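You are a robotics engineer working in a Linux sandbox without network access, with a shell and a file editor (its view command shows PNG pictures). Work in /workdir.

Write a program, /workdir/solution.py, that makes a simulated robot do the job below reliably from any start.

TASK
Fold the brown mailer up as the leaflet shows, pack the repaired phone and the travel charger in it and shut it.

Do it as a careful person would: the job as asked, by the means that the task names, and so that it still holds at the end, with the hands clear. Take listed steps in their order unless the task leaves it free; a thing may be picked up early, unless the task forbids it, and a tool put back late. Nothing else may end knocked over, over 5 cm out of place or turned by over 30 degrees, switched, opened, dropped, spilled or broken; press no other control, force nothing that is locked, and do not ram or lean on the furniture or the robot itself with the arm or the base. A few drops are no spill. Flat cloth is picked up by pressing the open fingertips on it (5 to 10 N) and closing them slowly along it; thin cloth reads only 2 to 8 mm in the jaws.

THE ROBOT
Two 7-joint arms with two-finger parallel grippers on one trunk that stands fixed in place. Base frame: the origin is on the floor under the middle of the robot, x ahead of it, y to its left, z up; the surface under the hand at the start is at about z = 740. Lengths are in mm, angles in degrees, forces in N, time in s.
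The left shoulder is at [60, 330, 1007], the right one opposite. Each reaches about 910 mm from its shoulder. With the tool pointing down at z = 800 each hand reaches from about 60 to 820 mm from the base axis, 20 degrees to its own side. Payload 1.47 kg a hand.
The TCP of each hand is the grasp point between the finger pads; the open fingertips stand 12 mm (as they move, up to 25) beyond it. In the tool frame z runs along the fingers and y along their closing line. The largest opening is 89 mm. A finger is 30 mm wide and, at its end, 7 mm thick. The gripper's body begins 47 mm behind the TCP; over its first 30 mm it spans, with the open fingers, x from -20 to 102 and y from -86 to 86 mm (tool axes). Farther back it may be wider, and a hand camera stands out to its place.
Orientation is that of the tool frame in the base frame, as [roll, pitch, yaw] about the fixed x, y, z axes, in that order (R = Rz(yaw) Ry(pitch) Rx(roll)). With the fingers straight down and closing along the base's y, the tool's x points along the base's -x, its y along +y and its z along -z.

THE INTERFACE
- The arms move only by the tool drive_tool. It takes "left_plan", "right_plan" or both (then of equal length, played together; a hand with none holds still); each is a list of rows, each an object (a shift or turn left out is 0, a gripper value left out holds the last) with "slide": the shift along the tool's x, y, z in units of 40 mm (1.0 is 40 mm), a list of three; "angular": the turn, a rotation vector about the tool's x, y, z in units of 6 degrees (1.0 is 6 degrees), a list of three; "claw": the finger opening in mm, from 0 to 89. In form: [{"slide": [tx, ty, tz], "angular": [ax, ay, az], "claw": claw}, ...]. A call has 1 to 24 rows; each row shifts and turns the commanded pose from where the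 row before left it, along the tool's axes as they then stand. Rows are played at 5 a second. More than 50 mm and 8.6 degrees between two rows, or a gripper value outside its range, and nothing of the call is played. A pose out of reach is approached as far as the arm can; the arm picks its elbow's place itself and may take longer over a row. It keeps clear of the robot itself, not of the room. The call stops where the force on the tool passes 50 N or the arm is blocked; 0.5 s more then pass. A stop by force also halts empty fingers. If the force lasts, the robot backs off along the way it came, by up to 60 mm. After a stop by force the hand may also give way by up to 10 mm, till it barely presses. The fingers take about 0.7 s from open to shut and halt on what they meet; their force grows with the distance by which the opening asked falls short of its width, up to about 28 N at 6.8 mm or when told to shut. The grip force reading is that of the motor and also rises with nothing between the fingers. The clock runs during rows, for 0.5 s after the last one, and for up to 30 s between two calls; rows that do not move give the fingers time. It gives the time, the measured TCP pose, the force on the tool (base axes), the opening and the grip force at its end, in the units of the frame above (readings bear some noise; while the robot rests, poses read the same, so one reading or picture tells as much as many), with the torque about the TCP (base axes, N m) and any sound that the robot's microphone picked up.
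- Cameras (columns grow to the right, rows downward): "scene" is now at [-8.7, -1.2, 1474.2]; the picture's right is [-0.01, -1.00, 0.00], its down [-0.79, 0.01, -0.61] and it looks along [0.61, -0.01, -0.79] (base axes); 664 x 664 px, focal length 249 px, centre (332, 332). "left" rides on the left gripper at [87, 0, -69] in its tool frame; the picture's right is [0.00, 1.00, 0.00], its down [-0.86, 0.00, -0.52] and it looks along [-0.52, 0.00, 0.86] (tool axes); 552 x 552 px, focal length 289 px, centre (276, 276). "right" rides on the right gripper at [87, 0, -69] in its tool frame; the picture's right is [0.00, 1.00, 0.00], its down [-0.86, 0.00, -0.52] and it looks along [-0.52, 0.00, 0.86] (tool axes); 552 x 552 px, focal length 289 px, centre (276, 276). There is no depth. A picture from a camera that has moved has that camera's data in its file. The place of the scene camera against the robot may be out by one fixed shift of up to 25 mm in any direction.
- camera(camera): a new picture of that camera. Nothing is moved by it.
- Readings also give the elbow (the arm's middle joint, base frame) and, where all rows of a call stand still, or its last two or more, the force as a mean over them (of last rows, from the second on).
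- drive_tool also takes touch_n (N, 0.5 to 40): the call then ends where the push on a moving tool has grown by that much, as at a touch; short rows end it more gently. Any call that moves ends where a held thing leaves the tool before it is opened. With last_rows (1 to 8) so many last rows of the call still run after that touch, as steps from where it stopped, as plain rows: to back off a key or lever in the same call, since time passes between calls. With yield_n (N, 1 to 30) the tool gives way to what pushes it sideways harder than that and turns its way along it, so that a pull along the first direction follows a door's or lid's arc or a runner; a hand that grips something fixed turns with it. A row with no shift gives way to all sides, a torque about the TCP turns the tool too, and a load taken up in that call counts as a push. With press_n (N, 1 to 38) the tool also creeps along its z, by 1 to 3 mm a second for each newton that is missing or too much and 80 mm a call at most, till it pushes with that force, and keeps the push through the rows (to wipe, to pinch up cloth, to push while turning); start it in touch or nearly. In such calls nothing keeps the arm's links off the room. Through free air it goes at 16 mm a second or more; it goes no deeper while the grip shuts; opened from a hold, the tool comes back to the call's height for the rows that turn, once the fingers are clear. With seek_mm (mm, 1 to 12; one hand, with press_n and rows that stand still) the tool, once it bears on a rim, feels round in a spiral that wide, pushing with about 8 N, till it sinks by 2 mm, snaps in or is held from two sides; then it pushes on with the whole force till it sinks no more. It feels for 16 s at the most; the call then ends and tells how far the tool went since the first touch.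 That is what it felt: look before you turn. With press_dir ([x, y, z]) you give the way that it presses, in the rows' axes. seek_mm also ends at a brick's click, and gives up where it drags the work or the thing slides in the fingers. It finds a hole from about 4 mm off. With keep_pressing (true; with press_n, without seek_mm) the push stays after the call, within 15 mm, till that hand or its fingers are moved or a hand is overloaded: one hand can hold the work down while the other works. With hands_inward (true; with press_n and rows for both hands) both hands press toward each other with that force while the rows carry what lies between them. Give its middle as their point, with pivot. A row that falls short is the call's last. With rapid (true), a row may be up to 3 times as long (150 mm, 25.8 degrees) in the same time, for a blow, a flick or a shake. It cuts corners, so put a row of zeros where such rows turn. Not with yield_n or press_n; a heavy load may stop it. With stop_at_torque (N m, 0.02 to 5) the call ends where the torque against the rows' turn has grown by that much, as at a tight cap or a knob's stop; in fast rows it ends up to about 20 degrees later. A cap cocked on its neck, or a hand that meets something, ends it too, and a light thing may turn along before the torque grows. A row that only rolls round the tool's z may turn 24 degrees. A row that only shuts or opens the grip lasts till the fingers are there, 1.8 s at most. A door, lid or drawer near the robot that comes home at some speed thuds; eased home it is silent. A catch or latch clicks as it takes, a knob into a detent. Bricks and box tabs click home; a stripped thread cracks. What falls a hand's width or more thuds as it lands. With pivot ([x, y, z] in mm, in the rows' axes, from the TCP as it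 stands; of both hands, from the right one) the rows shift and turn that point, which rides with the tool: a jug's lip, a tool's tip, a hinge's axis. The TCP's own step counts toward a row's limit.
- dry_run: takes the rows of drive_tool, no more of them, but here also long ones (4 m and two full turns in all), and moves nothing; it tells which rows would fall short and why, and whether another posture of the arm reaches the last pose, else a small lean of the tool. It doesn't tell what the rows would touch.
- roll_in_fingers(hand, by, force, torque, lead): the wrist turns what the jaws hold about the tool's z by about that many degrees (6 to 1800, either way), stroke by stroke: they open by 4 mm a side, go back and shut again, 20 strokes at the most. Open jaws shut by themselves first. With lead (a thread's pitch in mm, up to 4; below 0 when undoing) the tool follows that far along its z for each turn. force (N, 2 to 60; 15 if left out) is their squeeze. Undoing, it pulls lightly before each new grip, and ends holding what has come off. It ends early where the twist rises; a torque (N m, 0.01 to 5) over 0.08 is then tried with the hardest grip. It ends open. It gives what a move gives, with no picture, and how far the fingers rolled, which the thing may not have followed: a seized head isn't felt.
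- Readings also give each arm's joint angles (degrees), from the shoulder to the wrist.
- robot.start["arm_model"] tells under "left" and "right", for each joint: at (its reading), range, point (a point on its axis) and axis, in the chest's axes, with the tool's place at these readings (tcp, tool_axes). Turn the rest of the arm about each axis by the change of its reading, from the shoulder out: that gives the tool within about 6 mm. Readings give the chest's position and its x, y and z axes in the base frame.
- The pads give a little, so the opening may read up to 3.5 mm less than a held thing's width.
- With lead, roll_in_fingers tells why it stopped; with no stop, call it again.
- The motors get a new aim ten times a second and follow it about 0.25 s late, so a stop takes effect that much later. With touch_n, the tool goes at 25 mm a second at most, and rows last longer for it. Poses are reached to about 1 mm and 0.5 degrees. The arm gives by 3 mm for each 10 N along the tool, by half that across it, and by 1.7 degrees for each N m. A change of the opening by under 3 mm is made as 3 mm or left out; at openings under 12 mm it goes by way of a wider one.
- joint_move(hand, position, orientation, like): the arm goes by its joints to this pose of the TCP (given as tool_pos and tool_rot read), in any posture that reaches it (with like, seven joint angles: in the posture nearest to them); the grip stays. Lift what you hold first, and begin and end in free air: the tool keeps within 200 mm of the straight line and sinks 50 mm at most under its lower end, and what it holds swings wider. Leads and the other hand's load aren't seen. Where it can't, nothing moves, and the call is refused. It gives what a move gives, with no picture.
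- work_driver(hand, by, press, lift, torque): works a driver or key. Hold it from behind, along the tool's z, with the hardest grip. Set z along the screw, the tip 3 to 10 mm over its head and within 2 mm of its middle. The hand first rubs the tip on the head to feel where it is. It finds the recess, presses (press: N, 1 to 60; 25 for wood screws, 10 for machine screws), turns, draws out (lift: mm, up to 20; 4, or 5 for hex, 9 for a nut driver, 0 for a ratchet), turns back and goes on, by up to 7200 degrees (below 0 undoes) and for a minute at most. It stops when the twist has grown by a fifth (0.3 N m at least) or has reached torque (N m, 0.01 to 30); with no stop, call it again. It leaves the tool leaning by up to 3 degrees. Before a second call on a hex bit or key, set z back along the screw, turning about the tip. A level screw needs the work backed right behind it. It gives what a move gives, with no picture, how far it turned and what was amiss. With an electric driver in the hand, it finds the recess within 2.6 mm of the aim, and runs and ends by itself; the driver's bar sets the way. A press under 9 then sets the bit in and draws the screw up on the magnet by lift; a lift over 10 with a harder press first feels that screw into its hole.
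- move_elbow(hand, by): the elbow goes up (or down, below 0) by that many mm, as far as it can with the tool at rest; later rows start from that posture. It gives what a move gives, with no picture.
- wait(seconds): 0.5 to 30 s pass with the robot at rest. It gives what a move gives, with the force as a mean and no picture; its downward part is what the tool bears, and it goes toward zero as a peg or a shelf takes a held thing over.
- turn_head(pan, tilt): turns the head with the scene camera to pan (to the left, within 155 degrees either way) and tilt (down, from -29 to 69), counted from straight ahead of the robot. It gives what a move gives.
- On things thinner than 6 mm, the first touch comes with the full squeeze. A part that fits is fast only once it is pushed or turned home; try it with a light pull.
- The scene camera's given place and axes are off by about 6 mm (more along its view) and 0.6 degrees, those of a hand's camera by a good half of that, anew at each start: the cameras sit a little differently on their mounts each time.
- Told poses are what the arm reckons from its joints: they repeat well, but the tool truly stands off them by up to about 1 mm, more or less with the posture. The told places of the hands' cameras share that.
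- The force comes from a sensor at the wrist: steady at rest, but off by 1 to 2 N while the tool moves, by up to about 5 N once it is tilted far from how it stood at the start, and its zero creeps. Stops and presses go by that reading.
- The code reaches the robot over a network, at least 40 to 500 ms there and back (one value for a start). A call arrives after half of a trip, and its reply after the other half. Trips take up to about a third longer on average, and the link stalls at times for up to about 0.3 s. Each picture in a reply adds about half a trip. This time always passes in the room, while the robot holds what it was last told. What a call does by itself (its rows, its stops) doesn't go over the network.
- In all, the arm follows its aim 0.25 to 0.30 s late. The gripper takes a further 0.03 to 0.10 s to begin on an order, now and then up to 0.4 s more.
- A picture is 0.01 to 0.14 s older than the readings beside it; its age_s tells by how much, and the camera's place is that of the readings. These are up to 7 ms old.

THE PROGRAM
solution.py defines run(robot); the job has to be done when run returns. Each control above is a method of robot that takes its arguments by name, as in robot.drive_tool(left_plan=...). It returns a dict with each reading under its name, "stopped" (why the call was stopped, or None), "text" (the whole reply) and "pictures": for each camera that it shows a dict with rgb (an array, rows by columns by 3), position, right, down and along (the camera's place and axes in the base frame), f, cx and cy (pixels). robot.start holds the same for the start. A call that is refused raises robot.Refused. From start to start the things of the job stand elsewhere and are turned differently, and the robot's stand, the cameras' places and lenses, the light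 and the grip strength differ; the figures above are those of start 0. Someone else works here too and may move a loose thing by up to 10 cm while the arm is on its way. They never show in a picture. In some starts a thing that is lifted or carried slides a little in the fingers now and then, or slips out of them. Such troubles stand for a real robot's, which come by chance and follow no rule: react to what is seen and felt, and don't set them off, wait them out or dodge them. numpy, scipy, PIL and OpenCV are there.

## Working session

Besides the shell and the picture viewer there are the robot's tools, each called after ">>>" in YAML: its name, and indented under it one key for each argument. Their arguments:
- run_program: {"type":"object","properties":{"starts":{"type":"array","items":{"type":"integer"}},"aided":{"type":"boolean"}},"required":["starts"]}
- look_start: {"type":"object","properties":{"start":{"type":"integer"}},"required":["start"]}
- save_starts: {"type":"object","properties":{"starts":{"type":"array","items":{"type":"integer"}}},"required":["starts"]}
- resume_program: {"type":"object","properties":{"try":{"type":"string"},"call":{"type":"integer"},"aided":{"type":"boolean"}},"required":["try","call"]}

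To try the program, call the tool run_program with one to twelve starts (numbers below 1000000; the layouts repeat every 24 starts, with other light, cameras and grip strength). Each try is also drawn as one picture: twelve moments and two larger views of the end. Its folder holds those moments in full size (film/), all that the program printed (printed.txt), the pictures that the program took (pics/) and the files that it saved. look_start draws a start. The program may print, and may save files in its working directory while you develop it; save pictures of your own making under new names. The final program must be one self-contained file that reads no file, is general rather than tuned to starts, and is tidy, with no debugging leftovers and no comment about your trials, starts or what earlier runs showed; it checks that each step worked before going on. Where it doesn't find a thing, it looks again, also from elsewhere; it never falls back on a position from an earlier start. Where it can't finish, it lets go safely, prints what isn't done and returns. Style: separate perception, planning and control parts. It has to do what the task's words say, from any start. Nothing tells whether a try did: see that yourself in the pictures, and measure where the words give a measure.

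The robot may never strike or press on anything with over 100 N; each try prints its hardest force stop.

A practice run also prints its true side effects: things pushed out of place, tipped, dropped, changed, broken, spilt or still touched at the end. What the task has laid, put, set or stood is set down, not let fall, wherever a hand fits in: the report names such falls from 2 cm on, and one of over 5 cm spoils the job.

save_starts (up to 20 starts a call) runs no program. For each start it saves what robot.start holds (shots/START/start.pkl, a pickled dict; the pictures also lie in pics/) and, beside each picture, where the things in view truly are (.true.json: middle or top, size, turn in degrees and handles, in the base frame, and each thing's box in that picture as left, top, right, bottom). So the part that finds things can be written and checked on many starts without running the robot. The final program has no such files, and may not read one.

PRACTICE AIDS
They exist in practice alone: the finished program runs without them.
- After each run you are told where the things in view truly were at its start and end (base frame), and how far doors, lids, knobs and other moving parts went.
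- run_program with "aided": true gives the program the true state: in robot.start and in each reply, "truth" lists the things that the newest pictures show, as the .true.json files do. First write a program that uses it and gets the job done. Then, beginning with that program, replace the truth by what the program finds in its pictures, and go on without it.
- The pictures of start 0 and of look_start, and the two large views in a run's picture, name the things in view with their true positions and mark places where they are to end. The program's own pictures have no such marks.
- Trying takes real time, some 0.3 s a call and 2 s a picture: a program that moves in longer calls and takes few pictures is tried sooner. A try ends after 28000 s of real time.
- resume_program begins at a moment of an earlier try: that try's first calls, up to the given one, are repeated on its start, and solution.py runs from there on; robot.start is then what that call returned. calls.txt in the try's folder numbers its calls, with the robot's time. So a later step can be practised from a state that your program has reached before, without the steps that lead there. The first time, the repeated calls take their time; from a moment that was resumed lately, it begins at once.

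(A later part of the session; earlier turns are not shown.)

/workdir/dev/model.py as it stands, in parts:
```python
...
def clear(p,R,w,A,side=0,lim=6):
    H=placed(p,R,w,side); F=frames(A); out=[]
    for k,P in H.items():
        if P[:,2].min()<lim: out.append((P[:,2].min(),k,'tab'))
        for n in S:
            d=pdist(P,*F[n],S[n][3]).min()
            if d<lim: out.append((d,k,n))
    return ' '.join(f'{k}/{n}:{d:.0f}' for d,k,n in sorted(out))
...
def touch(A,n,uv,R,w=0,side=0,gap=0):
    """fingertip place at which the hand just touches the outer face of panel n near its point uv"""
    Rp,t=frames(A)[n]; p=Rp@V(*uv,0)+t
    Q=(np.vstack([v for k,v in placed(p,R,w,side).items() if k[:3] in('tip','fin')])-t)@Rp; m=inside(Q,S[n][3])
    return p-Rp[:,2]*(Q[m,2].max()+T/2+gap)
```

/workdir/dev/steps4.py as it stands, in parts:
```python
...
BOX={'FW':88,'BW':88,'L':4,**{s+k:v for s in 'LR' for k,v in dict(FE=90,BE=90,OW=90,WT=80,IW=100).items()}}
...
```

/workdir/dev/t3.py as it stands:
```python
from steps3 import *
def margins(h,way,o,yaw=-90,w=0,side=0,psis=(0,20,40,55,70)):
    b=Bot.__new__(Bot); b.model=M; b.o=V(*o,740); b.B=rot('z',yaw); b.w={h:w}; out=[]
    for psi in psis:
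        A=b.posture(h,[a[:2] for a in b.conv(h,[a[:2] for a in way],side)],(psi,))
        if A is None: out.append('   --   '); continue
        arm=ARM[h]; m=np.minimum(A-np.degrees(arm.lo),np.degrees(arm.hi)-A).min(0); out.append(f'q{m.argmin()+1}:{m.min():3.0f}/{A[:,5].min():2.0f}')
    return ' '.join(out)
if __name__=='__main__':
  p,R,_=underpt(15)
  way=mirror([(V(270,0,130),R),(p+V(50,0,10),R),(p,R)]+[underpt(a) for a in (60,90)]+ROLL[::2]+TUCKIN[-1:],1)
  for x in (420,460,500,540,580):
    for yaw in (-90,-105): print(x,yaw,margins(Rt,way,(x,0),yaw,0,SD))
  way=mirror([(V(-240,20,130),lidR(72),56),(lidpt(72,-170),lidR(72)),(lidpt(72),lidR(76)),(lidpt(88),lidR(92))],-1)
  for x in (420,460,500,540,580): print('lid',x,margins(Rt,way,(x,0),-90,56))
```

```bash
cd /workdir; cat dev/steps.py dev/steps2.py dev/steps3.py dev/steps4.py
```

```text
from lib1 import *
L,Rt='left','right'
def pol(c,r,a,u):
    """point at radius r, angle a from direction u toward +z, about c"""
    t=np.radians(a); return V(*c)+r*np.cos(t)*V(*u)+r*np.sin(t)*V(0,0,1)
def az(u): return np.degrees(np.arctan2(u[1],u[0]))
def drag2(b,o2,yaw2,pl=(-195,0,0),pr=(195,0,0)):
    P={L:V(*pl),Rt:V(*pr)}; Rw=toolR(0)
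    for h in P:
        b.claw(h,0); b.jgo(h,P[h]+V(0,0,80),b.B.T@Rw); b.go(h,P[h]+V(0,0,12),b.B.T@Rw); b.tare(h)
    b.path({h:b.conv(h,[(P[h]+V(0,0,-2),b.B.T@Rw)]) for h in P},step=5)
    o1,y1=b.o,az(b.B[:,0]); ps={h:[] for h in P}
    for t in np.linspace(0,1,8):
        b.o,b.B=o1+(V(*o2,740)-o1)*t,rot('z',y1+(yaw2-y1)*t)
        for h in P: ps[h]+=b.conv(h,[(P[h]+V(0,0,-2),b.B.T@Rw)])
    b.call('drive_tool',left_plan=[{}]*4,right_plan=[{}]*4,press_n=14); b.show('pressed')
    b.path(ps,step=8,press_n=14); b.show('dragged')
    b.path({h:[(b.pose(h)[0]+V(0,0,80),b.pose(h)[1],None)] for h in P}); b.show('up',''); b.cam('scene'); b.setframe()
    for h in P: b.sync(h,False)
def flift(b,h,edge,u,r,amax,cam,pre=12,w=50,lean=6,dwell=0):
    """friction lift of the edge point (outward direction u) about a hinge r behind it"""
    u=V(*u); e=V(*edge); R=toolR(cam,az(u),lean); sd=1 if R[:,1]@u>0 else -1
    b.go(h,e+u*8+V(0,0,40),R,w,sd); b.go(h,e+u*8+V(0,0,10),R,None,sd); b.sync(h,False); b.tare(h)
    b.go(h,e+u*7+V(0,0,-5),R,None,sd,touch_n=2,step=2)
    b.shift(h,-u*9+V(0,0,-.5),step=5)
    b.push(h,-u*pre+V(0,0,-2),5,1.5); b.show('preload',h[0],sd)
    p=b.where(h,sd,True); r=r-pre*.55; c=p-u*r
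    n=int(np.ceil(r*np.radians(amax)/7))
    b.seq(h,[(pol(c,r,a,u),R) for a in np.linspace(0,amax,n+1)[1:]]+[(pol(c,r,amax,u),R)]*dwell,sd); b.show('lifted',h[0],sd)
    b.seq(h,[(pol(c,r+22,amax,u),R),(pol(c,r+22,amax,u)+u*40,R)],sd); b.show('off',''); b.sync(h,False)
def invert(b):
    RL=toolR(90,90,20); b.claw(L,89)
    b.jgo(L,(0,92,100),RL); b.hold(L,(5,90,0),RL,89,(0,-7,-34)); b.setframe(); b.show('hold','l')
    b.jgo(Rt,(30,-135,80),toolR(0,-90,6))
    flift(b,Rt,(30,-117,0),(0,-1,0),173.5,62,0,pre=10,dwell=5)
    b.go(Rt,(60,-170,150),toolR(0,-90,6))
    b.lift(L,80); b.show('released','')
def front(b):
    RL=toolR(90,90,10)
    b.go(L,(-30,25,70),RL); b.hold(L,(-30,25,0),RL,89,(0,-7,-34),above=40); b.show('hold','l'); b.setframe()
    flift(b,Rt,(40,-117,0),(0,-1,0),60.5,55,0,pre=12,dwell=5)

def front2(b):
    c=(55,-56.5,1.35); u=(0,-1,0); T=lambda l: toolR(0,-55,l)
    b.seq(Rt,[((55,-140,60),T(28),0),((55,-128,12),T(28))])
    b.seq(Rt,[(pol(c,45,a,u),T(28)) for a in range(14,125,10)],step=10); b.show('124')
    b.go(Rt,pol(c,45,132,u),T(28),step=3); b.show('132')
    b.go(Rt,pol(c,45,138,u),T(28),step=3); b.show('138')
    b.call('wait',seconds=12)
    b.seq(Rt,[(pol(c,45,a,u),T(28)) for a in range(130,49,-10)]+[((75,-110,120),T(28))],step=10); b.show('rest')
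def back(b):
    b.lift(L,30); b.setframe()
    RL=toolR(90,90,0)
    b.hold(L,(-30,-5,0),RL,89,(0,0,-20)); b.show('hold','l'); b.setframe()
    back1(b)
def backpt(a):
    I=lambda *v: np.interp(a,(10,50,75,100,140),v)
    return pol((I(112,108,95,70,60),56.5,1.35),I(132,132,125,112,105),a,(0,1,0)), toolR(I(-60,-45,-35,-35,-35),I(30,45,55,55,55),I(45,45,42,35,20))
def back1(b):
    p,T=backpt(10)
    b.seq(Rt,[((190,0,150),toolR(-45,0,35)),(p+V(55,10,70),T),(p+V(45,10,0),T),(p,T)]); b.show('under')
    for a0 in (10,30,50,70):
        b.seq(Rt,[backpt(a) for a in range(a0,a0+21,5)],step=12); b.show(f'a{a0+20}','r')
    b.call('wait',seconds=3)
    b.seq(Rt,[backpt(a) for a in range(90,29,-10)]); b.show('back','')
def back2(b):
    b.lift(L,90); b.setframe(); RL=toolR(180,180,20)
    b.go(L,(-150,-5,100),toolR(135,180,10))
    b.hold(L,(-195,0,0),RL,89,(0,0,-25),above=60); b.show('hold','l'); b.setframe()
    for a0 in (30,90,110):
        b.seq(Rt,[backpt(a) for a in range(a0,{30:91,90:111,110:131}[a0],5)],step=15); b.show(f'a{a0}+','r')
    b.go(Rt,*backpt(135),step=5); b.show('135','r')
    b.go(Rt,*backpt(139),step=5); b.show('139','r')
    b.call('wait',seconds=12); b.show('held','r')
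    b.seq(Rt,[backpt(a) for a in range(130,59,-10)],step=20); b.shift(Rt,(100,0,50)); b.show('rest','')
def ear(b,h,sx,sy):
    """sx=+1 right, sy=+1 back"""
    c=V(sx*95,sy*58.5,24); r=40
    def pt(e,r=r):
        t=np.radians(e); return c+r*V(sx*np.cos(t),-sy*np.sin(t),0)
    def T(e):
        la=np.interp(e,(0,60,140),(0,0,-12 if sy>0 else 0))*sy; ln=np.interp(e,(0,90,140),(50,45,30)) if sy>0 else np.interp(e,(0,90,140),(25,20,10))
        a=la if sx>0 else 180-la
        return toolR(a-sx*90 if sy>0 else a+sx*90,a,ln)
    p=pt(-30)+V(0,sy*4,0)
    b.seq(h,[(p+V(sx*50,0,90),T(0),0),(p+V(sx*40,0,10),T(0)),(p,T(0))]); b.show('at ear',h[0])
    for e0,e1 in ((-20,40),(40,90),(90,120)):
        b.seq(h,[(pt(e),T(e)) for e in range(e0,e1+1,10)],step=10); b.show(f'e{e1}',h[0])
    b.go(h,pt(132),T(132),step=4); b.show('e132',h[0])
    b.call('wait',seconds=12)
    b.seq(h,[(pt(e),T(e)) for e in range(120,49,-10)]+[(pt(50)+V(sx*50,0,10),T(50)),(pt(50)+V(sx*60,0,90),T(50))],step=15); b.show('rest','')
from steps import *
from plan import *
def place(b,o=(435,0),yaw=-90):
    for i in range(4):
        y=az(b.B[:,0])
        if np.hypot(*(b.o[:2]-o))<12 and abs(y-yaw)<3: break
        drag2(b,b.o[:2]+(V(*o)-b.o[:2])*1.15,y+(yaw-y)*1.15)
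        print('  box',b.o,az(b.B[:,0]))
def hands(sx): return (Rt,L) if sx>0 else (L,Rt)
def holdat(b,h,p,R,w,F,z=120):
    p=V(*p); sx=1 if h==Rt else -1; d=-R[:,2]/-R[2,2]
    if b.F(h)[2]>6: b.lift(h,5)
    b.shift(h,b.B.T@-b.cmd[h][1][:,2]*70 if b.where(h)[2]<60 else (0,0,0)); b.out(h); b.claw(h,w)
    way=[(V(sx*230,-20,130),R),(p+d*z,R),(p+d*30,R),(p,R)]
    b.enter(h,way,psis=(0,20,40)); b.seq(h,way[1:3]); b.hold(h,p+V(0,0,3),R,w,F,above=15); b.show('hold',h[0]); b.setframe()
def back_1(b):
    holdat(b,L,(-20,-22,0),toolR(-90,-90,15),89,(0,0,-20))
    p,T=backpt(7); way=[(p+V(50,5,80),T),(p+V(45,5,15),T),(p,T)]
    b.enter(Rt,way+[backpt(a) for a in range(10,146,15)]); b.seq(Rt,way[1:])
    b.seq(Rt,[backpt(a) for a in range(10,106,5)],step=18); b.show('a105','r')
    b.call('wait',seconds=3)
    b.seq(Rt,[backpt(a) for a in range(100,29,-10)]); b.show('back','')
def back_2(b):
    holdat(b,L,(-195,0,0),toolR(180,180,20),89,(0,0,-25))
    for a0,a1 in ((30,100),(100,130),(130,135),(135,140)):
        b.seq(Rt,[backpt(a) for a in range(a0+5,a1+1,5)],step=18); b.show(f'a{a1}','r')
    b.call('wait',seconds=12); b.show('held','r')
    b.seq(Rt,[backpt(a) for a in range(130,59,-10)]); b.shift(Rt,(130,0,0)); b.out(Rt); b.show('rest','')
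def frontwall(b):
    holdat(b,L,(-43,12,0),toolR(-90),89,(0,-7,-34))
    P=lambda a,gap=0: frontpt(a,gap)[:2]; R=toolR(0,-90,6)
    b.enter(Rt,[(V(200,-60,130),R),(V(45,-125,0),R)]+[P(a) for a in (36,70,110,140)]); b.go(Rt,(45,-110,100),R)
    flift(b,Rt,(45,-117,0),(0,-1,0),60.5,88,0,pre=12,dwell=5)
    b.push(L,(0,0,-25))
    p,R=P(36)
    b.seq(Rt,[(p+V(0,-25,60),R,0),(p+V(0,-18,0),R),(p,R)]); b.show('under','r')
    for a0,a1 in ((35,60),(60,120),(120,130),(130,140)):
        b.seq(Rt,[P(a) for a in range(a0+5,a1+1,5)],step=10); b.show(f'a{a1}','r')
    b.call('wait',seconds=12)
    p,R=P(70); b.seq(Rt,[P(a) for a in range(130,69,-10)]+[(p+V(0,-10,70),R)],step=15); b.show('rest')
def holdbase(b,sx,F=(0,0,-25)):
    h=hands(sx)[1]; (p,R),=mirror([(V(-40,-3,0),aim(sph(180,20),V(-1,0,0)))],sx)
    holdat(b,h,p,R,0,V(*F)*V(sx,1,1))
def ears(b,sx):
    h=hands(sx)[0]
    if b.F(h)[2]>6: b.lift(h,5)
    if b.where(h)[2]<60: b.shift(h,b.B.T@-b.cmd[h][1][:,2]*80)
    b.out(h); b.claw(h,0)
    for sy in (1,-1):
        P=lambda e,gap=0: earpt(sy,e,gap)[:2]; p,R=P(0,10)
        up=(p+V(70,0,80),R)
        if sy>0: b.enter(h,mirror([(V(240,0,130),R),up]+[earpt(y,e)[:2] for y in (1,-1) for e in (0,70,140)],sx),psis=(0,))
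        b.seq(h,mirror([up,(p+V(35,0,10),R),(p,R)],sx))
        for e0,e1 in ((0,140),(148,148)):
            b.seq(h,mirror([P(e) for e in range(e0,e1+1,10)],sx),step=10); b.show(f'e{e1}',h[0])
        b.call('wait',seconds=12)
        p,R=P(70)
        b.seq(h,mirror([P(e) for e in range(130,69,-10)]+[(p+V(40,0,15),R),(p+V(70,0,70),R)],sx),step=20); b.show('rest','')

def flift2(b,h,edge,u,r,amax,cam,pre=12,w=50,lean=6):
    u=V(*u); e=V(*edge); R=toolR(cam,az(u),lean); sd=1 if R[:,1]@u>0 else -1
    b.seq(h,[(e+u*8+V(0,0,40),R,w),(e+u*8+V(0,0,10),R)],sd); b.sync(h,False); b.tare(h)
    b.go(h,e+u*7+V(0,0,-5),R,None,sd,touch_n=2,step=2)
    b.shift(h,-u*8+V(0,0,-1),step=5)
    b.push(h,-u*pre+V(0,0,-3),5,1.2); b.show('preload',h[0],sd)
    p=b.where(h,sd,True); r=r-pre*.55; c=p-u*r; a1=np.degrees(12/r)
    b.seq(h,[(pol(c,r,a,u),R) for a in np.linspace(0,a1,4)[1:]],sd); b.show('begun',h[0],sd)
    n=int(np.ceil(r*np.radians(amax-a1)/7))
    b.seq(h,[(pol(c,r,a,u),R) for a in np.linspace(a1,amax,n+1)[1:]],sd); b.show('lifted',h[0],sd)
    b.call('wait',seconds=2)
    b.seq(h,[(pol(c,r+22,amax,u),R),(pol(c,r+22,amax,u)+u*40,R)],sd); b.show('off',''); b.sync(h,False)
def clear_hand(b,h):
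    if b.F(h)[2]>6: b.lift(h,5)
    if b.where(h)[2]<60: b.shift(h,b.B.T@-b.cmd[h][1][:,2]*80)
    b.out(h)
def frontpush(b):
    P=lambda a,gap=0: frontpt(a,gap)[:2]
    b.push(L,(0,0,-25)); p,R=P(36)
    b.seq(Rt,[(p+V(0,-25,60),R,0),(p+V(0,-18,0),R),(p,R)]); b.show('under','r')
    for a0,a1 in ((35,60),(60,120),(120,130),(130,140),(140,145)):
        b.seq(Rt,[P(a) for a in range(a0+5,a1+1,5)],step=10); b.show(f'a{a1}','r')
    b.call('wait',seconds=12)
    p,R=P(70); b.seq(Rt,[P(a) for a in range(130,69,-10)]+[(p+V(0,-10,70),R)],step=15); b.show('rest')
def sidelift(b,sx):
    h=hands(sx)[0]; clear_hand(b,h); b.claw(h,50)
    way=mirror([(V(240,0,130),sideR(6)),(V(210,0,0),sideR(6))]+[raisept(a) for a in (25,60,90)]+ROLL[::2]+[(V(92,0,30),sideR(0))],sx)
    b.enter(h,[a[:2] for a in way],psis=(60,))
    flift2(b,h,(sx*226.3,-3,0),(sx,0,0),128,60,-90,pre=8)
def roll(b,sx):
    h=hands(sx)[0]; sd=SD*sx; p,R,_=raisept(22)
    b.seq(h,mirror([(p+V(45,0,80),R,0),(p+V(25,0,0),R),(p,R)],sx),sd); b.show('under',h[0],sd)
    for a0,a1 in ((20,60),(60,90)):
        b.seq(h,mirror([raisept(a) for a in range(a0+5,a1+1,5)],sx),sd,step=12); b.show(f'a{a1}',h[0],sd)
    for i,a in enumerate(mirror(ROLL,sx)):
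        b.seq(h,[a],sd,step=6); b.show(f'roll{i}',h[0],sd)
    for w in (32,22,14,8,0):
        b.seq(h,mirror([(V(min(101-w,96-w/2),0,30),sideR(0),w)],sx),sd); b.show(f'w{w} {b.r[h+"_grip_width"]}',h[0],sd)
    b.cam(h); b.cam('scene')
    b.claw(h,30); b.show('open',h[0],sd); b.shift(h,(0,0,70)); b.show('up','')
from steps2 import *
def pinchfront(b,sx):
    h=hands(sx)[1]; clear_hand(b,h); b.claw(h,50)
    R=aim(sph(180,15),V(-1,0,0)); p=V(-40,-60,28)
    way=mirror([(V(-230,-40,130),R),(p+V(-25,0,95),R),(p+V(-10,0,45),R),(p,R),(p+V(0,3.5,0),R,20)],sx)
    b.enter(h,[a[:2] for a in way],psis=(0,20,40)); b.seq(h,way[1:]); b.show('around',h[0])
    b.claw(h,0); b.show(f'pinched {b.r[h+"_grip_width"]}',h[0])
    b.push(h,(0,0,-10)); b.show('pressed',h[0]); b.cam('scene'); b.setframe()
def underpt(a,gap=0):
    A={**E4,'ROW':a,'RWT':I(a,(20,90),(4,10))}; R=sideR(I(a,(20,90),(48,28)))
    return touch(A,'RIW',(166.1+I(a,(25,90),(42,36)),I(a,(15,80),(-38,0))),R,0,SD,gap),R,0
def side(b,sx):
    h,g=hands(sx); sd=SD*sx; clear_hand(b,h); b.claw(h,0)
    p,R,_=underpt(15)
    way=mirror([(V(270,0,130),R),(p+V(50,0,10),R),(p,R)]+[underpt(a) for a in (60,90)]+ROLL[::2]+[(V(92,0,30),sideR(0))],sx)
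    b.enter(h,[a[:2] for a in way],sd,psis=(60,70))
    p0=b.where(g); R0=b.B.T@b.cmd[g][1]
    b.go(g,p0+V(0,0,62),R0,step=15); b.show('lifted',g[0]); b.cam('scene')
    b.seq(h,way[1:3],sd); b.show('under',h[0],sd)
    b.go(g,p0+V(0,0,3),R0,step=10); b.push(g,(0,0,-15)); b.show('lowered',side=0); b.cam('scene')
    for a0,a1 in ((15,30),(30,60),(60,90)):
        b.seq(h,mirror([underpt(a) for a in range(a0+5,a1+1,5)],sx),sd,step=12); b.show(f'a{a1}',h[0],sd)
    for i,a in enumerate(mirror(ROLL,sx)):
        b.seq(h,[a],sd,step=6); b.show(f'roll{i}',h[0],sd)
    for w in (32,22,14,8,0):
        b.seq(h,mirror([(V(min(101-w,96-w/2),0,30),sideR(0),w)],sx),sd); b.show(f'w{w} {b.r[h+"_grip_width"]}',h[0],sd)
    b.cam(h); b.cam('scene')
    b.claw(h,30); b.show('open',h[0],sd); b.shift(h,(0,0,70)); b.show('up','')
def pressears(b,sx):
    h=hands(sx)[1]; b.claw(h,40); b.shift(h,b.B.T@-b.cmd[h][1][:,2]*80); b.out(h); b.claw(h,89); b.cam('scene'); b.setframe()
    R=aim(sph(180,84),V(0,0,1)); p=V(-80,2,0); Z=lambda z:p+V(0,0,z)
    way=mirror([(V(-230,-10,130),R),(Z(105)+V(-50,0,0),R),(Z(90),R),(Z(70),R)],sx)
    b.enter(h,[a[:2] for a in way],psis=(0,20,40)); b.seq(h,way[1:3]); b.sync(h,False); b.tare(h)
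    b.seq(h,way[3:],touch_n=2,step=4); b.show('touch',h[0])
    z=b.where(h)[2]; R=way[0][1]; p=way[3][0]*V(1,1,0)
    b.go(h,Z(z-2),R); b.show('pre',h[0])
    for w,d in ((80,4),(71,6.5),(62,9),(53,11),(46,13)):
        b.go(h,Z(z-d),R,w); b.show(f'w{w}',h[0])
    b.push(h,(0,0,-15)); b.show('pressed',h[0]); b.cam('scene'); b.cam(h); b.setframe()
def roll2(b,sx):
    h,g=hands(sx); sd=SD*sx
    b.seq(h,mirror([underpt(a) for a in range(45,91,5)],sx),sd,step=12); b.show('a90',h[0],sd)
    for i,a in enumerate(mirror(ROLL,sx)):
        b.seq(h,[a],sd,step=6); b.show(f'roll{i}',h[0],sd)
    for w in (32,22,14,8,0):
        b.seq(h,mirror([(V(min(101-w,96-w/2),0,30),sideR(0),w)],sx),sd); b.show(f'w{w} {b.r[h+"_grip_width"]}',h[0],sd)
    b.cam(h); b.cam('scene')
    b.claw(h,30); b.show('open',h[0],sd); b.shift(h,(0,0,70)); b.show('up','')
def pinchears(b,sx):
    h=hands(sx)[1]; b.claw(h,44); b.shift(h,b.B.T@-b.cmd[h][1][:,2]*80); b.out(h); b.cam('scene'); b.setframe()
    R=aim(sph(-90,15),V(0,-1,0)); p=V(-101,7,26); d=-R[:,2]
    way=mirror([(V(-230,-20,130),R),(p+d*90,R),(p,R),(V(-95,7,26),R,12),(V(-95,3,8),R)],sx)
    b.enter(h,[a[:2] for a in way],psis=(20,40,60,70)); b.seq(h,way[1:3]); b.sync(h,False); b.tare(h); b.show('around',h[0])
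    b.seq(h,way[3:4]); b.seq(h,[(*way[3][:2],0)]); b.show(f'pinched {b.r[h+"_grip_width"]}',h[0])
    R=way[0][1]
    for y,z in ((6,21),(5,16),(4,11),(4,7),(4,3)):
        b.go(h,(-95*sx,y,z),R); b.show(f'z{z}',h[0])
        if b.F(h)[2]>22: break
    b.cam('scene'); b.cam(h); b.setframe()
def lidR(a): return rot('x',a-90)@aim(sph(180,86),V(0,0,1))
def lidpt(a,x=-70): return V(x,56.5+82*np.cos(np.radians(a)),1.35+82*np.sin(np.radians(a)))
def pinchlid(b,sx):
    h=hands(sx)[1]; b.cam('scene'); b.setframe(); a=b.ang('back wall'); l=b.ang('lid')
    way=mirror([(V(-240,20,130),lidR(a),56),(lidpt(a,-170),lidR(a)),(lidpt(a),lidR(a+l)),(lidpt(88),lidR(88+l))],sx)
    b.claw(h,56); b.enter(h,[a[:2] for a in way],psis=(20,40,60,70)); b.seq(h,way[1:3]); b.sync(h,False); b.tare(h); b.show('around',h[0])
    b.claw(h,15); b.claw(h,0); b.show(f'pinched {b.r[h+"_grip_width"]}',h[0])
    b.seq(h,way[3:],step=6,astep=4); b.show('upright',h[0])
    b.push(h,(0,0,-10)); b.show('pressed',h[0]); b.cam('scene'); b.setframe()
ROLL=[(p+V(0,-10,0),R,w) for p,R,w in ROLL]
def underpt(a,gap=0):
    A={**E4,'ROW':a,'RWT':I(a,(20,90),(4,10))}; R=sideR(I(a,(20,90),(48,28)))
    return touch(A,'RIW',(166.1+I(a,(25,90),(42,36)),I(a,(15,80),(-38,-10))),R,0,SD,gap),R,0
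def roll2(b,sx):
    h,g=hands(sx); sd=SD*sx
    b.seq(h,mirror([underpt(a) for a in range(45,91,5)],sx),sd,step=12); b.show('a90',h[0],sd)
    for i,a in enumerate(mirror(ROLL,sx)):
        b.seq(h,[a],sd,step=6); b.show(f'roll{i}',h[0],sd)
        if np.linalg.norm(b.F(h))>9: return
    for w in (32,22,14,8,0):
        b.seq(h,mirror([(V(min(101-w,96-w/2),-10,30),sideR(0),w)],sx),sd); b.show(f'w{w} {b.r[h+"_grip_width"]}',h[0],sd)
    for i in range(3):
        b.shift(h,(0,0,-4),step=2); b.show('down',h[0],sd)
    b.shift(h,(0,0,8))
    b.claw(h,30); b.show('open',h[0],sd); b.shift(h,(0,0,70)); b.show('up','')
TUCKIN=[(V(x,-10,z),sideR(0),w) for x,z,w in ((66,20,36),(72,12,29),(77,10,24),(81,10,20),(85,11,16),(89,12,12),(91.5,13,8))]
def unpinchlid(b,h):
    b.push(h,(0,0,-1),2); b.claw(h,40); b.shift(h,b.B.T@-b.cmd[h][1][:,2]*100); b.out(h)
def side2(b,sx,lift=55):
    h,g=hands(sx); sd=SD*sx; b.claw(h,0)
    p,R,_=underpt(21)
    way=mirror([(V(270,0,130),R),(p+V(50,0,10),R),(p,R)]+[underpt(a) for a in (60,90)]+ROLL[::2]+TUCKIN[-1:],sx)
    b.enter(h,[a[:2] for a in way],sd,psis=(60,70))
    b.push(g,(0,0,0),3); b.cam('scene'); b.setframe()
    p0=b.where(g); R0=b.B.T@b.cmd[g][1]; b.o,b.B=V(470,0,740),rot('z',-90)
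    b.go(g,p0+V(0,0,lift),R0,step=15); b.show('lifted',g[0])
    b.seq(h,way[1:3],sd); b.show('under',h[0],sd)
    b.go(g,p0+V(0,0,3),R0,step=10); b.push(g,(0,0,-12)); b.show('lowered',side=0); b.cam('scene'); b.setframe()
    b.seq(h,mirror([underpt(a) for a in range(25,91,5)],sx),sd,step=12); b.show('a90',h[0],sd)
    b.seq(h,mirror(ROLL,sx),sd,step=6); b.show('rolled',h[0],sd)
    b.seq(h,mirror(TUCKIN,sx),sd,step=3); b.show(f'in {b.r[h+"_grip_width"]}',h[0],sd)
    print('CP',b.n)
def latch1(b,sx):
    h,g=hands(sx); sd=SD*sx
    b.go(h,(sx*92,-10,16),b.B.T@b.cmd[h][1],16,sd); b.push(h,(sx*6,0,0)); b.show('inner only',h[0],sd)
    for i in range(4):
        b.shift(h,(0,0,-3),step=2); b.show('down',h[0],sd)
def underpt(a,gap=0):
    A={**E4,'ROW':a,'RWT':I(a,(20,90),(4,10))}; R=sideR(I(a,(20,90),(48,28)))@rot('z',I(a,(30,80),(25,0)))
    return touch(A,'RIW',(166.1+I(a,(25,90),(42,36)),I(a,(15,80),(-30,-10))),R,0,SD,gap),R,0
def rock(b,sx,lean):
    h=hands(sx)[0]; p,R=b.cmd[h]; t=p+R@V(0,0,tipz(b.r[h+'_grip_width']))
    R2=b.B@mirror([(V(0,0,0),sideR(lean))],sx)[0][1]
    b.path({h:[(t+R2@R.T@(p-t),R2,None)]},astep=2); b.show(f'lean{lean} {b.r[h+"_grip_width"]}',h[0],SD*sx)
def latch2(b,sx):
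    h=hands(sx)[0]
    for i in range(6):
        b.shift(h,(0,0,-4),step=2); b.show('down',h[0],SD*sx)
        if 'click' in b.last['text'] or b.F(h)[2]>38: break
    b.push(h,(0,0,5)); b.show('eased',h[0],SD*sx)
from steps3 import *
BOX={'FW':88,'BW':88,'L':4,**{s+k:v for s in 'LR' for k,v in dict(FE=90,BE=90,OW=90,WT=80,IW=100).items()}}
def wingpt(w,gap=0,L=4):
    A={**BOX,'RLW':w,'L':L+I(w,(0,15,70,110,150),(0,6,2,-2,-6))}; R=aim(sph(I(w,(0,150),(15,-25)),80),V(0,0,1))
    return touch(A,'RLW',(87+41,178),R,gap=gap),R,A
def leave(b,h,w=30,d=80):
    b.push(h,(0,0,-2),2); b.claw(h,w); b.shift(h,b.B.T@-b.cmd[h][1][:,2]*d); b.sync(h,False); b.out(h)
def wing(b,sx,top=152):
    h=hands(sx)[0]; b.claw(h,0); b.cam('scene'); b.setframe(); P=lambda w,gap=0: wingpt(w,gap)[:2]; p,R=P(0,14)
    way=mirror([(V(240,20,130),R),(p+V(70,12,0),R),(p,R)]+[P(w) for w in range(0,top+1,8)],sx)
    b.enter(h,way[:4]+way[-1:],psis=(20,40,55,70)); b.seq(h,way[1:3])
    for i,j in ((3,8),(8,15),(15,99)):
        b.seq(h,way[i:j],step=10); b.show('wing',h[0])
    b.call('wait',seconds=12); p,R=P(70)
    b.seq(h,mirror([P(w) for w in range(top-10,69,-10)]+[(p+V(80,0,10),R)],sx),step=15); b.show('rest','')
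def hinge(bw=88): return V(0,56.5+60.9*np.cos(np.radians(bw)),1.35+60.9*np.sin(np.radians(bw)))
def tuckpt(phi,psi,r=20):
    K=hinge()+rot('x',phi)@V(0,0,109.8); T=rot('x',psi)
    return K+T@V(10,0,r),T@aim(sph(0,25),V(1,0,0))
def tuck(b,sx):
    h=hands(sx)[0]; b.claw(h,40); b.cam('scene'); b.setframe(); f0=b.ang('back wall')+b.ang('lid')-90
    p,R=tuckpt(f0,f0,24); d=-R[:,2]
    arc=[tuckpt(f0+(-78-f0)*t,f0+(55-f0)*t,24) for t in np.linspace(0,1,17)]
    way=mirror([(V(230,0,260),R),(p+d*60,R),(p,R)]+arc,sx)
    b.enter(h,way[:3]+way[5::3],psis=(0,20,40,55,70)); b.seq(h,way[1:3]); b.claw(h,14); b.claw(h,0); b.show(f'pinched {b.r[h+"_grip_width"]}',h[0])
    for i,j in ((3,8),(8,14),(14,99)):
        b.seq(h,way[i:j],step=10,astep=5); b.show('tuck',h[0])
    b.call('wait',seconds=12)
    b.seq(h,mirror([tuckpt(-78+31*t,55-23*t,24) for t in np.linspace(0,1,6)],sx),step=10,astep=5); b.show('eased',h[0])
    b.claw(h,30); b.shift(h,b.B.T@-b.cmd[h][1][:,2]*70); b.show('rest',''); b.out(h)
```

```bash
cd /workdir; ls; ls runs | tail -5; tail -8 runs/050_start9/calls.txt; cat runs/050_start9/printed.txt | cut -c1-250; ls runs/050_start9 runs/050_start9/pics; ls start0 start0/pics
```

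```text
dev
pics
runs
shots
solution.py
start0
046_start9
047_start9
048_start9
049_start9
050_start9
372 563.9 s drive_tool
373 565.6 s drive_tool
374 566.8 s drive_tool
375 567.6 s drive_tool
376 568.6 s drive_tool
377 569.4 s drive_tool
378 570.2 s drive_tool
379 570.9 s drive_tool
[2] start r[83.3 -9.  13.8] F[-2.5 -1.6  4.6]   LIW=100 LOW=90 RIW=96 ROW=89 LFE=90 RFE=89 RWT=75 LWT=81 RBE=89 LBE=90 RLW=7 FW=88 BW=87
[3] lean4 12.7 r[87.5 -9.  14.2] F[ 0.3 -1.5  5.5]   RIW=106 ROW=90 RFE=90 RWT=70
[4] lean8 13.7 r[86.5 -9.  14.3] F[-1.2 -0.5  4.8]   RIW=107
[5] lean0 12.0 r[88.2 -9.  12.6] F[ 1.1 -1.3  3.9]   RIW=108 RWT=69
[6] lean-5 12.3 r[89.5 -8.7 11.8] F[ 4.6 -1.3  2.2] box[-1.  0.] 0  RIW=110
[7] lean6 12.0 r[87.5 -9.5 12.7] F[-1.9 -0.1  0.3] box[-1. -1.] 0  RIW=106 RWT=74
[8] lean0 9.7 r[89.4 -9.3 12.3] F[ 1.2 -1.6 -0.3] box[-1.  0.] 0  RIW=101 RWT=79
   SOUND heard: click, click
[10] down r[89.4 -8.9  9. ] F[-0.1 -0.9  5. ] box[-1.  0.] 0  RIW=100 RWT=80 FW=89 BW=89
[13] eased r[ 89.4 -10.1  14.4] F[ 1.3 -0.5 -1.8] box[-1. -1.] 0 tilt2 
runs/050_start9:
calls.txt
film
film.png
pics
printed.txt
solution.py

runs/050_start9/pics:
432_scene.json
432_scene.png
start0:
pics

start0/pics:
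000_left.json
000_left.png
000_right.json
000_right.png
000_scene.json
000_scene.png
```

View /workdir/start0/pics/000_scene.png

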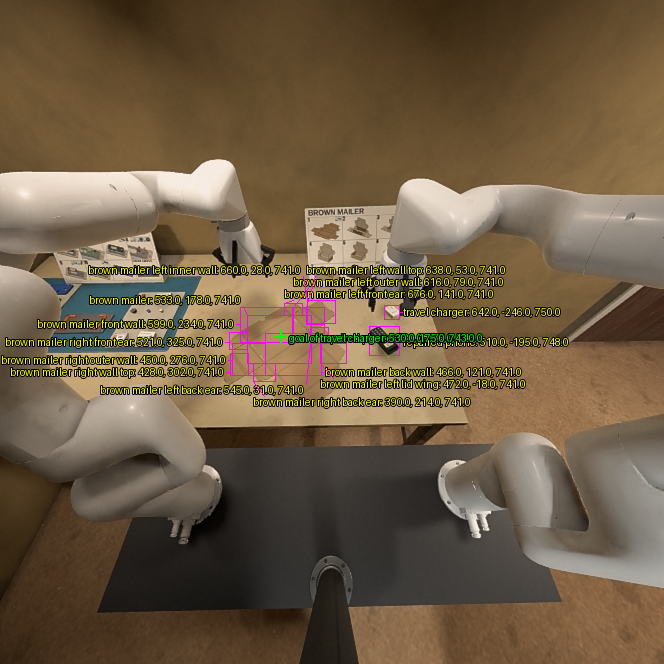

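View /workdir/runs/050_start9/film.png

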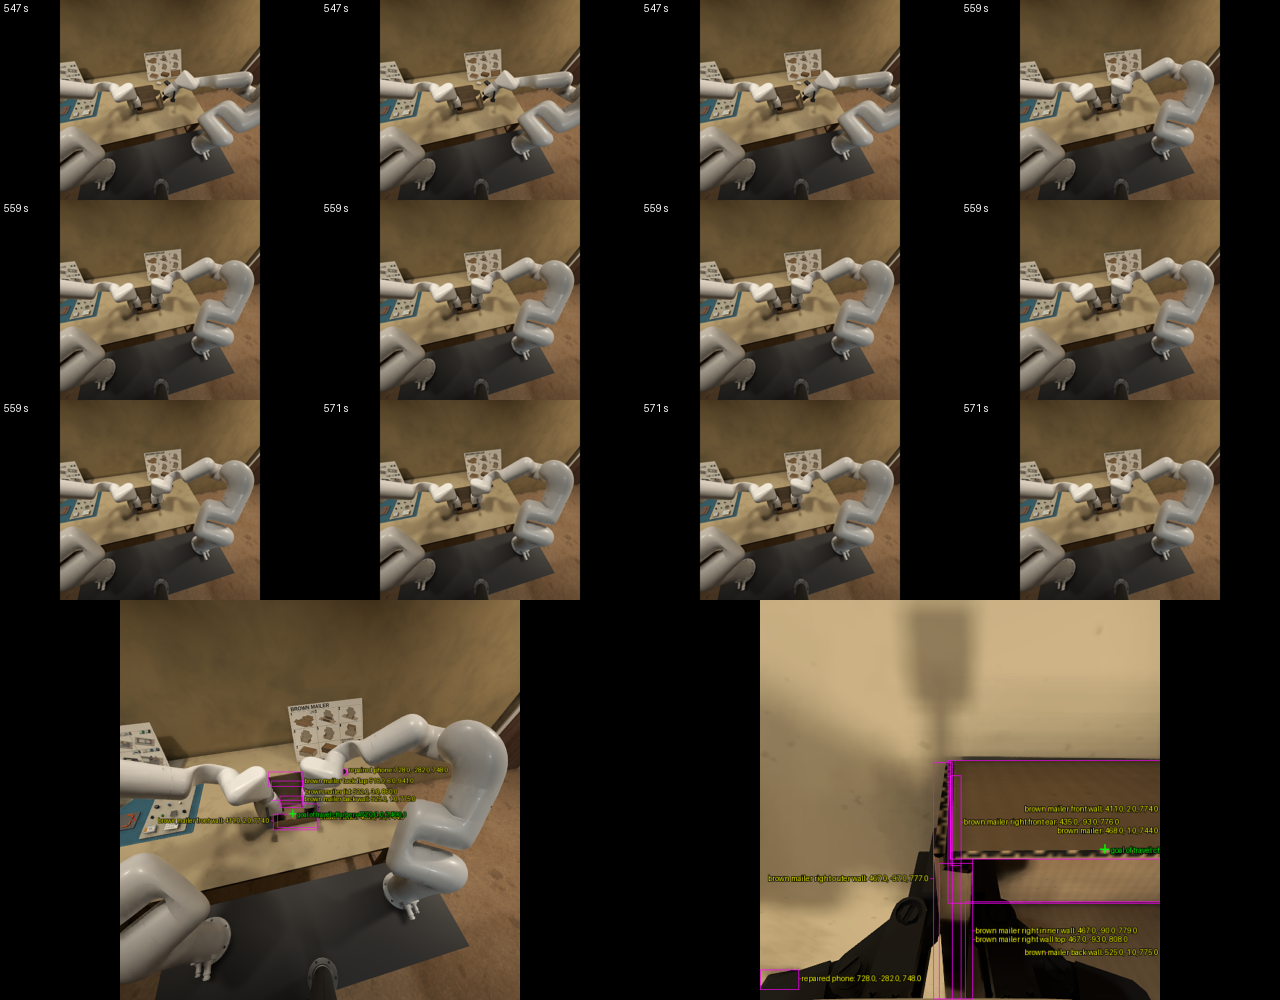

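```bash
cd /workdir; ls pics | head -80; cat dev/ortho.py dev/o1.py dev/mont.py
```

```text
import json,cv2,numpy as np,sys
from lib0 import *
def load(f):
    c=json.load(open(f[:-4]+'.json')); c={k:np.array(v) for k,v in c.items()}; c['rgb']=cv2.imread(f)[...,::-1].copy(); return c
def proj(c,P):
    d=P-c['position']; z=d@c['along']; return np.stack([c['cx']+c['f']*(d@c['right'])/z,c['cy']+c['f']*(d@c['down'])/z],-1)
def ortho(c,o,B,x0,x1,y0,y1,s,z=2.7):
    X,Y=np.meshgrid(np.arange(x0,x1,1/s),np.arange(y1,y0,-1/s))
    P=np.stack([X,Y,X*0+z],-1)@B.T+o
    uv=(proj(c,P)-0.5).astype(np.float32)
    return cv2.remap(c['rgb'],uv[...,0],uv[...,1],cv2.INTER_CUBIC)
if __name__=='__main__':
    import glob
    fs=sorted(glob.glob('/workdir/runs/006_start9/pics/*t.png'))[2:7]
    o,B=V(566,38,740),rot('z',-69)
    im=ortho(load(fs[0]),o,B,0,240,-130,130,4); im2=ortho(load(fs[4]),o,B,-160,20,30,290,4)
    for I,x0,y1 in((im,0,130),(im2,-160,290)):
        for x in range(-240,240,20):
            for y in range(-140,300,20):
                cv2.circle(I,((x-x0)*4,(y1-y)*4),1,(0,0,255),-1)
                if x%40==0 and y%40==0: cv2.putText(I,f'{x},{y}',((x-x0)*4+2,(y1-y)*4-2),0,0.35,(0,0,255))
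    cv2.imwrite('/workdir/dev/a.png',np.hstack([im,im2])[...,::-1])
from ortho import *
import sys
ims=[]
for s in map(int,sys.argv[1:]):
    c=load(f'/workdir/shots/{s}/pics/000_scene.png')
    im=ortho(c,V(0,0,740),rot('z',-90),-900,600,150,1100,0.35,0).copy()
    for x in range(200,1100,100):
        for y in range(-600,900,100):
            cv2.circle(im,(int((900-y)*.35),int((1100-x)*.35)),2 if y==0 or x==300 else 1,(0,0,255),-1)
    cv2.putText(im,str(s),(5,20),0,0.6,(255,255,0),2); ims.append(im)
cv2.imwrite('a.png',np.vstack([np.hstack(ims[i:i+3]) for i in range(0,len(ims),3)])[...,::-1])
import sys
from PIL import Image, ImageDraw
out=sys.argv[1]; cols=int(sys.argv[2]); sz=int(sys.argv[3]); fs=sys.argv[4:]
ims=[Image.open(f).convert('RGB') for f in fs]
h=int(sz*ims[0].height/ims[0].width)
im=Image.new('RGB',(cols*sz,((len(fs)+cols-1)//cols)*h))
for i,(f,a) in enumerate(zip(fs,ims)):
    a=a.resize((sz,h),Image.LANCZOS); ImageDraw.Draw(a).text((3,3),f.split('/')[-1][:-4],fill=(255,255,0))
    im.paste(a,((i%cols)*sz,(i//cols)*h))
im.save(out)
```

```bash
cd /workdir; ls -la dev/*.png pics 2>/dev/null | head -30; ls runs/00[1-6]*/pics
```

```text
-rw-r--r-- 1 agent agent 1136643 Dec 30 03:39 dev/a.png
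-rw-r--r-- 1 agent agent 3220760 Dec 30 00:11 dev/m0.png
-rw-r--r-- 1 agent agent 3450154 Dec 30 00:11 dev/m1.png
-rw-r--r-- 1 agent agent 3366554 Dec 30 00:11 dev/m2.png
-rw-r--r-- 1 agent agent 3705875 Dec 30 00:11 dev/m3.png

pics:
total 8
drwxr-xr-x 2 agent agent 4096 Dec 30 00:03 .
drwxr-xr-x 7 agent agent 4096 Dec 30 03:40 ..
runs/003_start11/pics:
000_left.json
000_left.png
000_right.json
000_right.png
000_scene.json
000_scene.png
002_right.json
002_right.png
006_right.json
006_right.png
008_right.json
008_right.png
011_right.json
011_right.png
013_right.json
013_right.png
015_right.json
015_right.png
018_right.json
018_right.png
020_right.json
020_right.png
021_scene.json
021_scene.png

runs/004_start9/pics:
000_left.json
000_left.png
000_right.json
000_right.png
000_scene.json
000_scene.png
003_left.json
003_left.png
006_left.json
006_left.png
008_left.json
008_left.png
010_left.json
010_left.png
012_left.json
012_left.png

runs/005_start9/pics:
000_left.json
000_left.png
000_right.json
000_right.png
000_scene.json
000_scene.png

runs/006_start9/pics:
000_left.json
000_left.png
000_right.json
000_right.png
000_scene.json
000_scene.png
003_right.json
003_right.png
006_right.json
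006_right.png
008_right.json
008_right.png
012_left.json
012_left.png
014_left.json
014_left.png
021_right.json
021_right.png
025_right.json
025_right.png
028_right.json
028_right.png
032_right.json
032_right.png
035_right.json
035_right.png
039_right.json
039_right.png
```

```bash
cd /workdir/dev; python mont.py a.png 4 300 ../runs/003_start11/pics/0{02,06,08,11,13,15,18,20}_right.png
```

```text
(no output)
```

View /workdir/dev/a.png

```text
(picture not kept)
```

```bash
cd /workdir/dev; cat > t4.py <<'E'
from steps4 import *
from t3 import margins
for az0,az1,lean,cam in ((15,-25,80,(0,0,1)),(15,-25,65,(0,0,1)),(10,-10,60,(0,-1,0.3)),(10,-10,70,(0,-1,0)),(10,-10,70,(0,-1,1)),(0,0,55,(0,-1,0))):
    def wp(w,gap=0,L=4):
        A={**BOX,'RLW':w,'L':L+I(w,(0,15,70,110,150),(0,6,2,-2,-6))}; R=aim(sph(I(w,(0,150),(az0,az1)),lean),V(*cam))
        return touch(A,'RLW',(87+41,178),R,gap=gap),R,A
    print(az0,az1,lean,cam)
    for w in (0,40,80,120,152):
        p,R,A=wp(w); print('   ',w,p,clear(p,R,0,A))
    for x in (430,470,510): print('  ',x,margins(Rt,[wp(w) for w in (0,40,80,120,152)],(x,0)))
E
python t4.py
```

```text
15 -25 80 (0, 0, 1)
    0 [128.   64.3 123. ] tip-/RLW:0 fin-/RLW:2
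    40 [122.6  30.9 120.2] tip-/RLW:-0 tip+/RLW:5 fin-/RLW:5
    80 [ 99.6  16.1 120.7] tip-/RLW:0 tip+/RLW:2
    120 [ 71.   21.6 123.5] tip+/RLW:0 tip-/RLW:1
    152 [ 53.8  38.  124.4] tip+/RLW:0 tip-/RLW:4 fin+/RLW:5
   430 q7: 11/70 q7:  2/53    --       --       --   
   470 q7: 13/69 q7:  5/52    --       --       --   
   510 q7: 16/68 q7:  9/51 q7:  2/35    --       --   
15 -25 65 (0, 0, 1)
    0 [128.   68.8 123.2] fin-/RLW:-0 tip-/RLW:4
    40 [124.4  33.  120.4] tip-/RLW:0 fin-/RLW:3 tip+/RLW:5
    80 [103.1  16.7 120.7] tip-/RLW:0 tip+/RLW:2
    120 [ 74.2  19.7 123.5] tip+/RLW:0 tip-/RLW:1
    152 [ 55.2  35.3 124.6] tip+/RLW:0 tip-/RLW:4 fin+/RLW:4
   430 q7: 24/47 q7: 14/31    --       --    q4: 30/ 0
   470 q7: 26/48 q7: 18/31 q7:  7/14    --    q4: 35/ 1
   510 q7: 29/48 q7: 23/31 q7: 15/14 q7:  7/ 1 q4: 41/ 1
10 -10 60 (0, -1, 0.3)
    0 [128.   73.8 123.4] tip-/RLW:0 tip+/RLW:2 fin+/RLW:4 fin-/RLW:4
    40 [126.8  35.9 120.7] tip+/RLW:0 tip-/RLW:0
    80 [101.5  16.4 120.7] tip+/RLW:-0 tip-/RLW:3 fin+/RLW:6
    120 [ 74.6  19.5 123.5] tip+/RLW:0 tip-/RLW:3 fin+/RLW:5
    152 [ 57.8  30.6 124.9] tip+/RLW:0 tip-/RLW:3 fin+/RLW:4
   430 q7: 25/52 q7: 16/34 q7:  2/17    --    q7: 18/10
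   470 q7: 22/53 q7: 14/36 q7:  0/19    --    q7: 17/13
   510 q7: 19/54 q7: 11/37    --    q7:  1/13 q7: 16/16
10 -10 70 (0, -1, 0)
    0 [128.   72.8 123.3] tip-/RLW:0 tip+/RLW:0 fin+/RLW:3 fin-/RLW:4
    40 [126.7  35.8 120.7] tip+/RLW:-0 tip-/RLW:1
    80 [ 98.9  16.  120.7] tip+/RLW:0 tip-/RLW:2
    120 [ 74.7  19.4 123.5] tip+/RLW:0 tip-/RLW:2
    152 [ 57.3  31.4 124.9] tip+/RLW:0 tip-/RLW:1 fin+/RLW:6
   430 q4: 38/63 q4: 38/46 q7: 28/28 q7: 15/14 q7:  1/ 4
   470 q7: 43/64 q7: 36/46 q7: 25/29 q7: 14/16 q7:  0/ 7
   510 q7: 40/64 q7: 33/47 q7: 23/30 q7: 12/19 q7:  0/11
10 -10 70 (0, -1, 1)
    0 [128.   72.9 123.3] tip-/RLW:0 fin-/RLW:3 tip+/RLW:4
    40 [126.8  35.9 120.7] tip-/RLW:-0 tip+/RLW:2
    80 [101.5  16.4 120.7] tip+/RLW:0 tip-/RLW:1
    120 [ 71.7  21.2 123.5] tip+/RLW:0 tip-/RLW:3
    152 [ 56.8  32.4 124.8] tip+/RLW:0 fin+/RLW:2 tip-/RLW:4
   430 q7:  4/63    --       --       --    q7: 24/ 4
   470 q7:  1/64    --       --       --    q7: 30/ 7
   510    --       --       --    q7:  0/19 q7: 31/11
0 0 55 (0, -1, 0)
    0 [128.   73.  123.4] tip-/RLW:0 tip+/RLW:0 fin+/RLW:0 fin-/RLW:0
    40 [127.9  37.1 120.8] tip+/RLW:-0 tip-/RLW:2 fin+/RLW:4
    80 [100.3  16.2 120.7] tip+/RLW:-0 tip-/RLW:3 fin+/RLW:5
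    120 [ 76.9  18.2 123.5] tip+/RLW:-0 tip-/RLW:3 fin+/RLW:5
    152 [ 58.3  29.6 125. ] tip+/RLW:-0 tip-/RLW:1 fin+/RLW:3
   430 q7: 40/55 q7: 31/39 q7: 15/24    --    q7: 14/25
   470 q7: 38/57 q7: 29/41 q7: 13/27    --    q7: 13/28
   510 q7: 35/58 q7: 26/43 q7: 11/31    --    q7: 11/31
```

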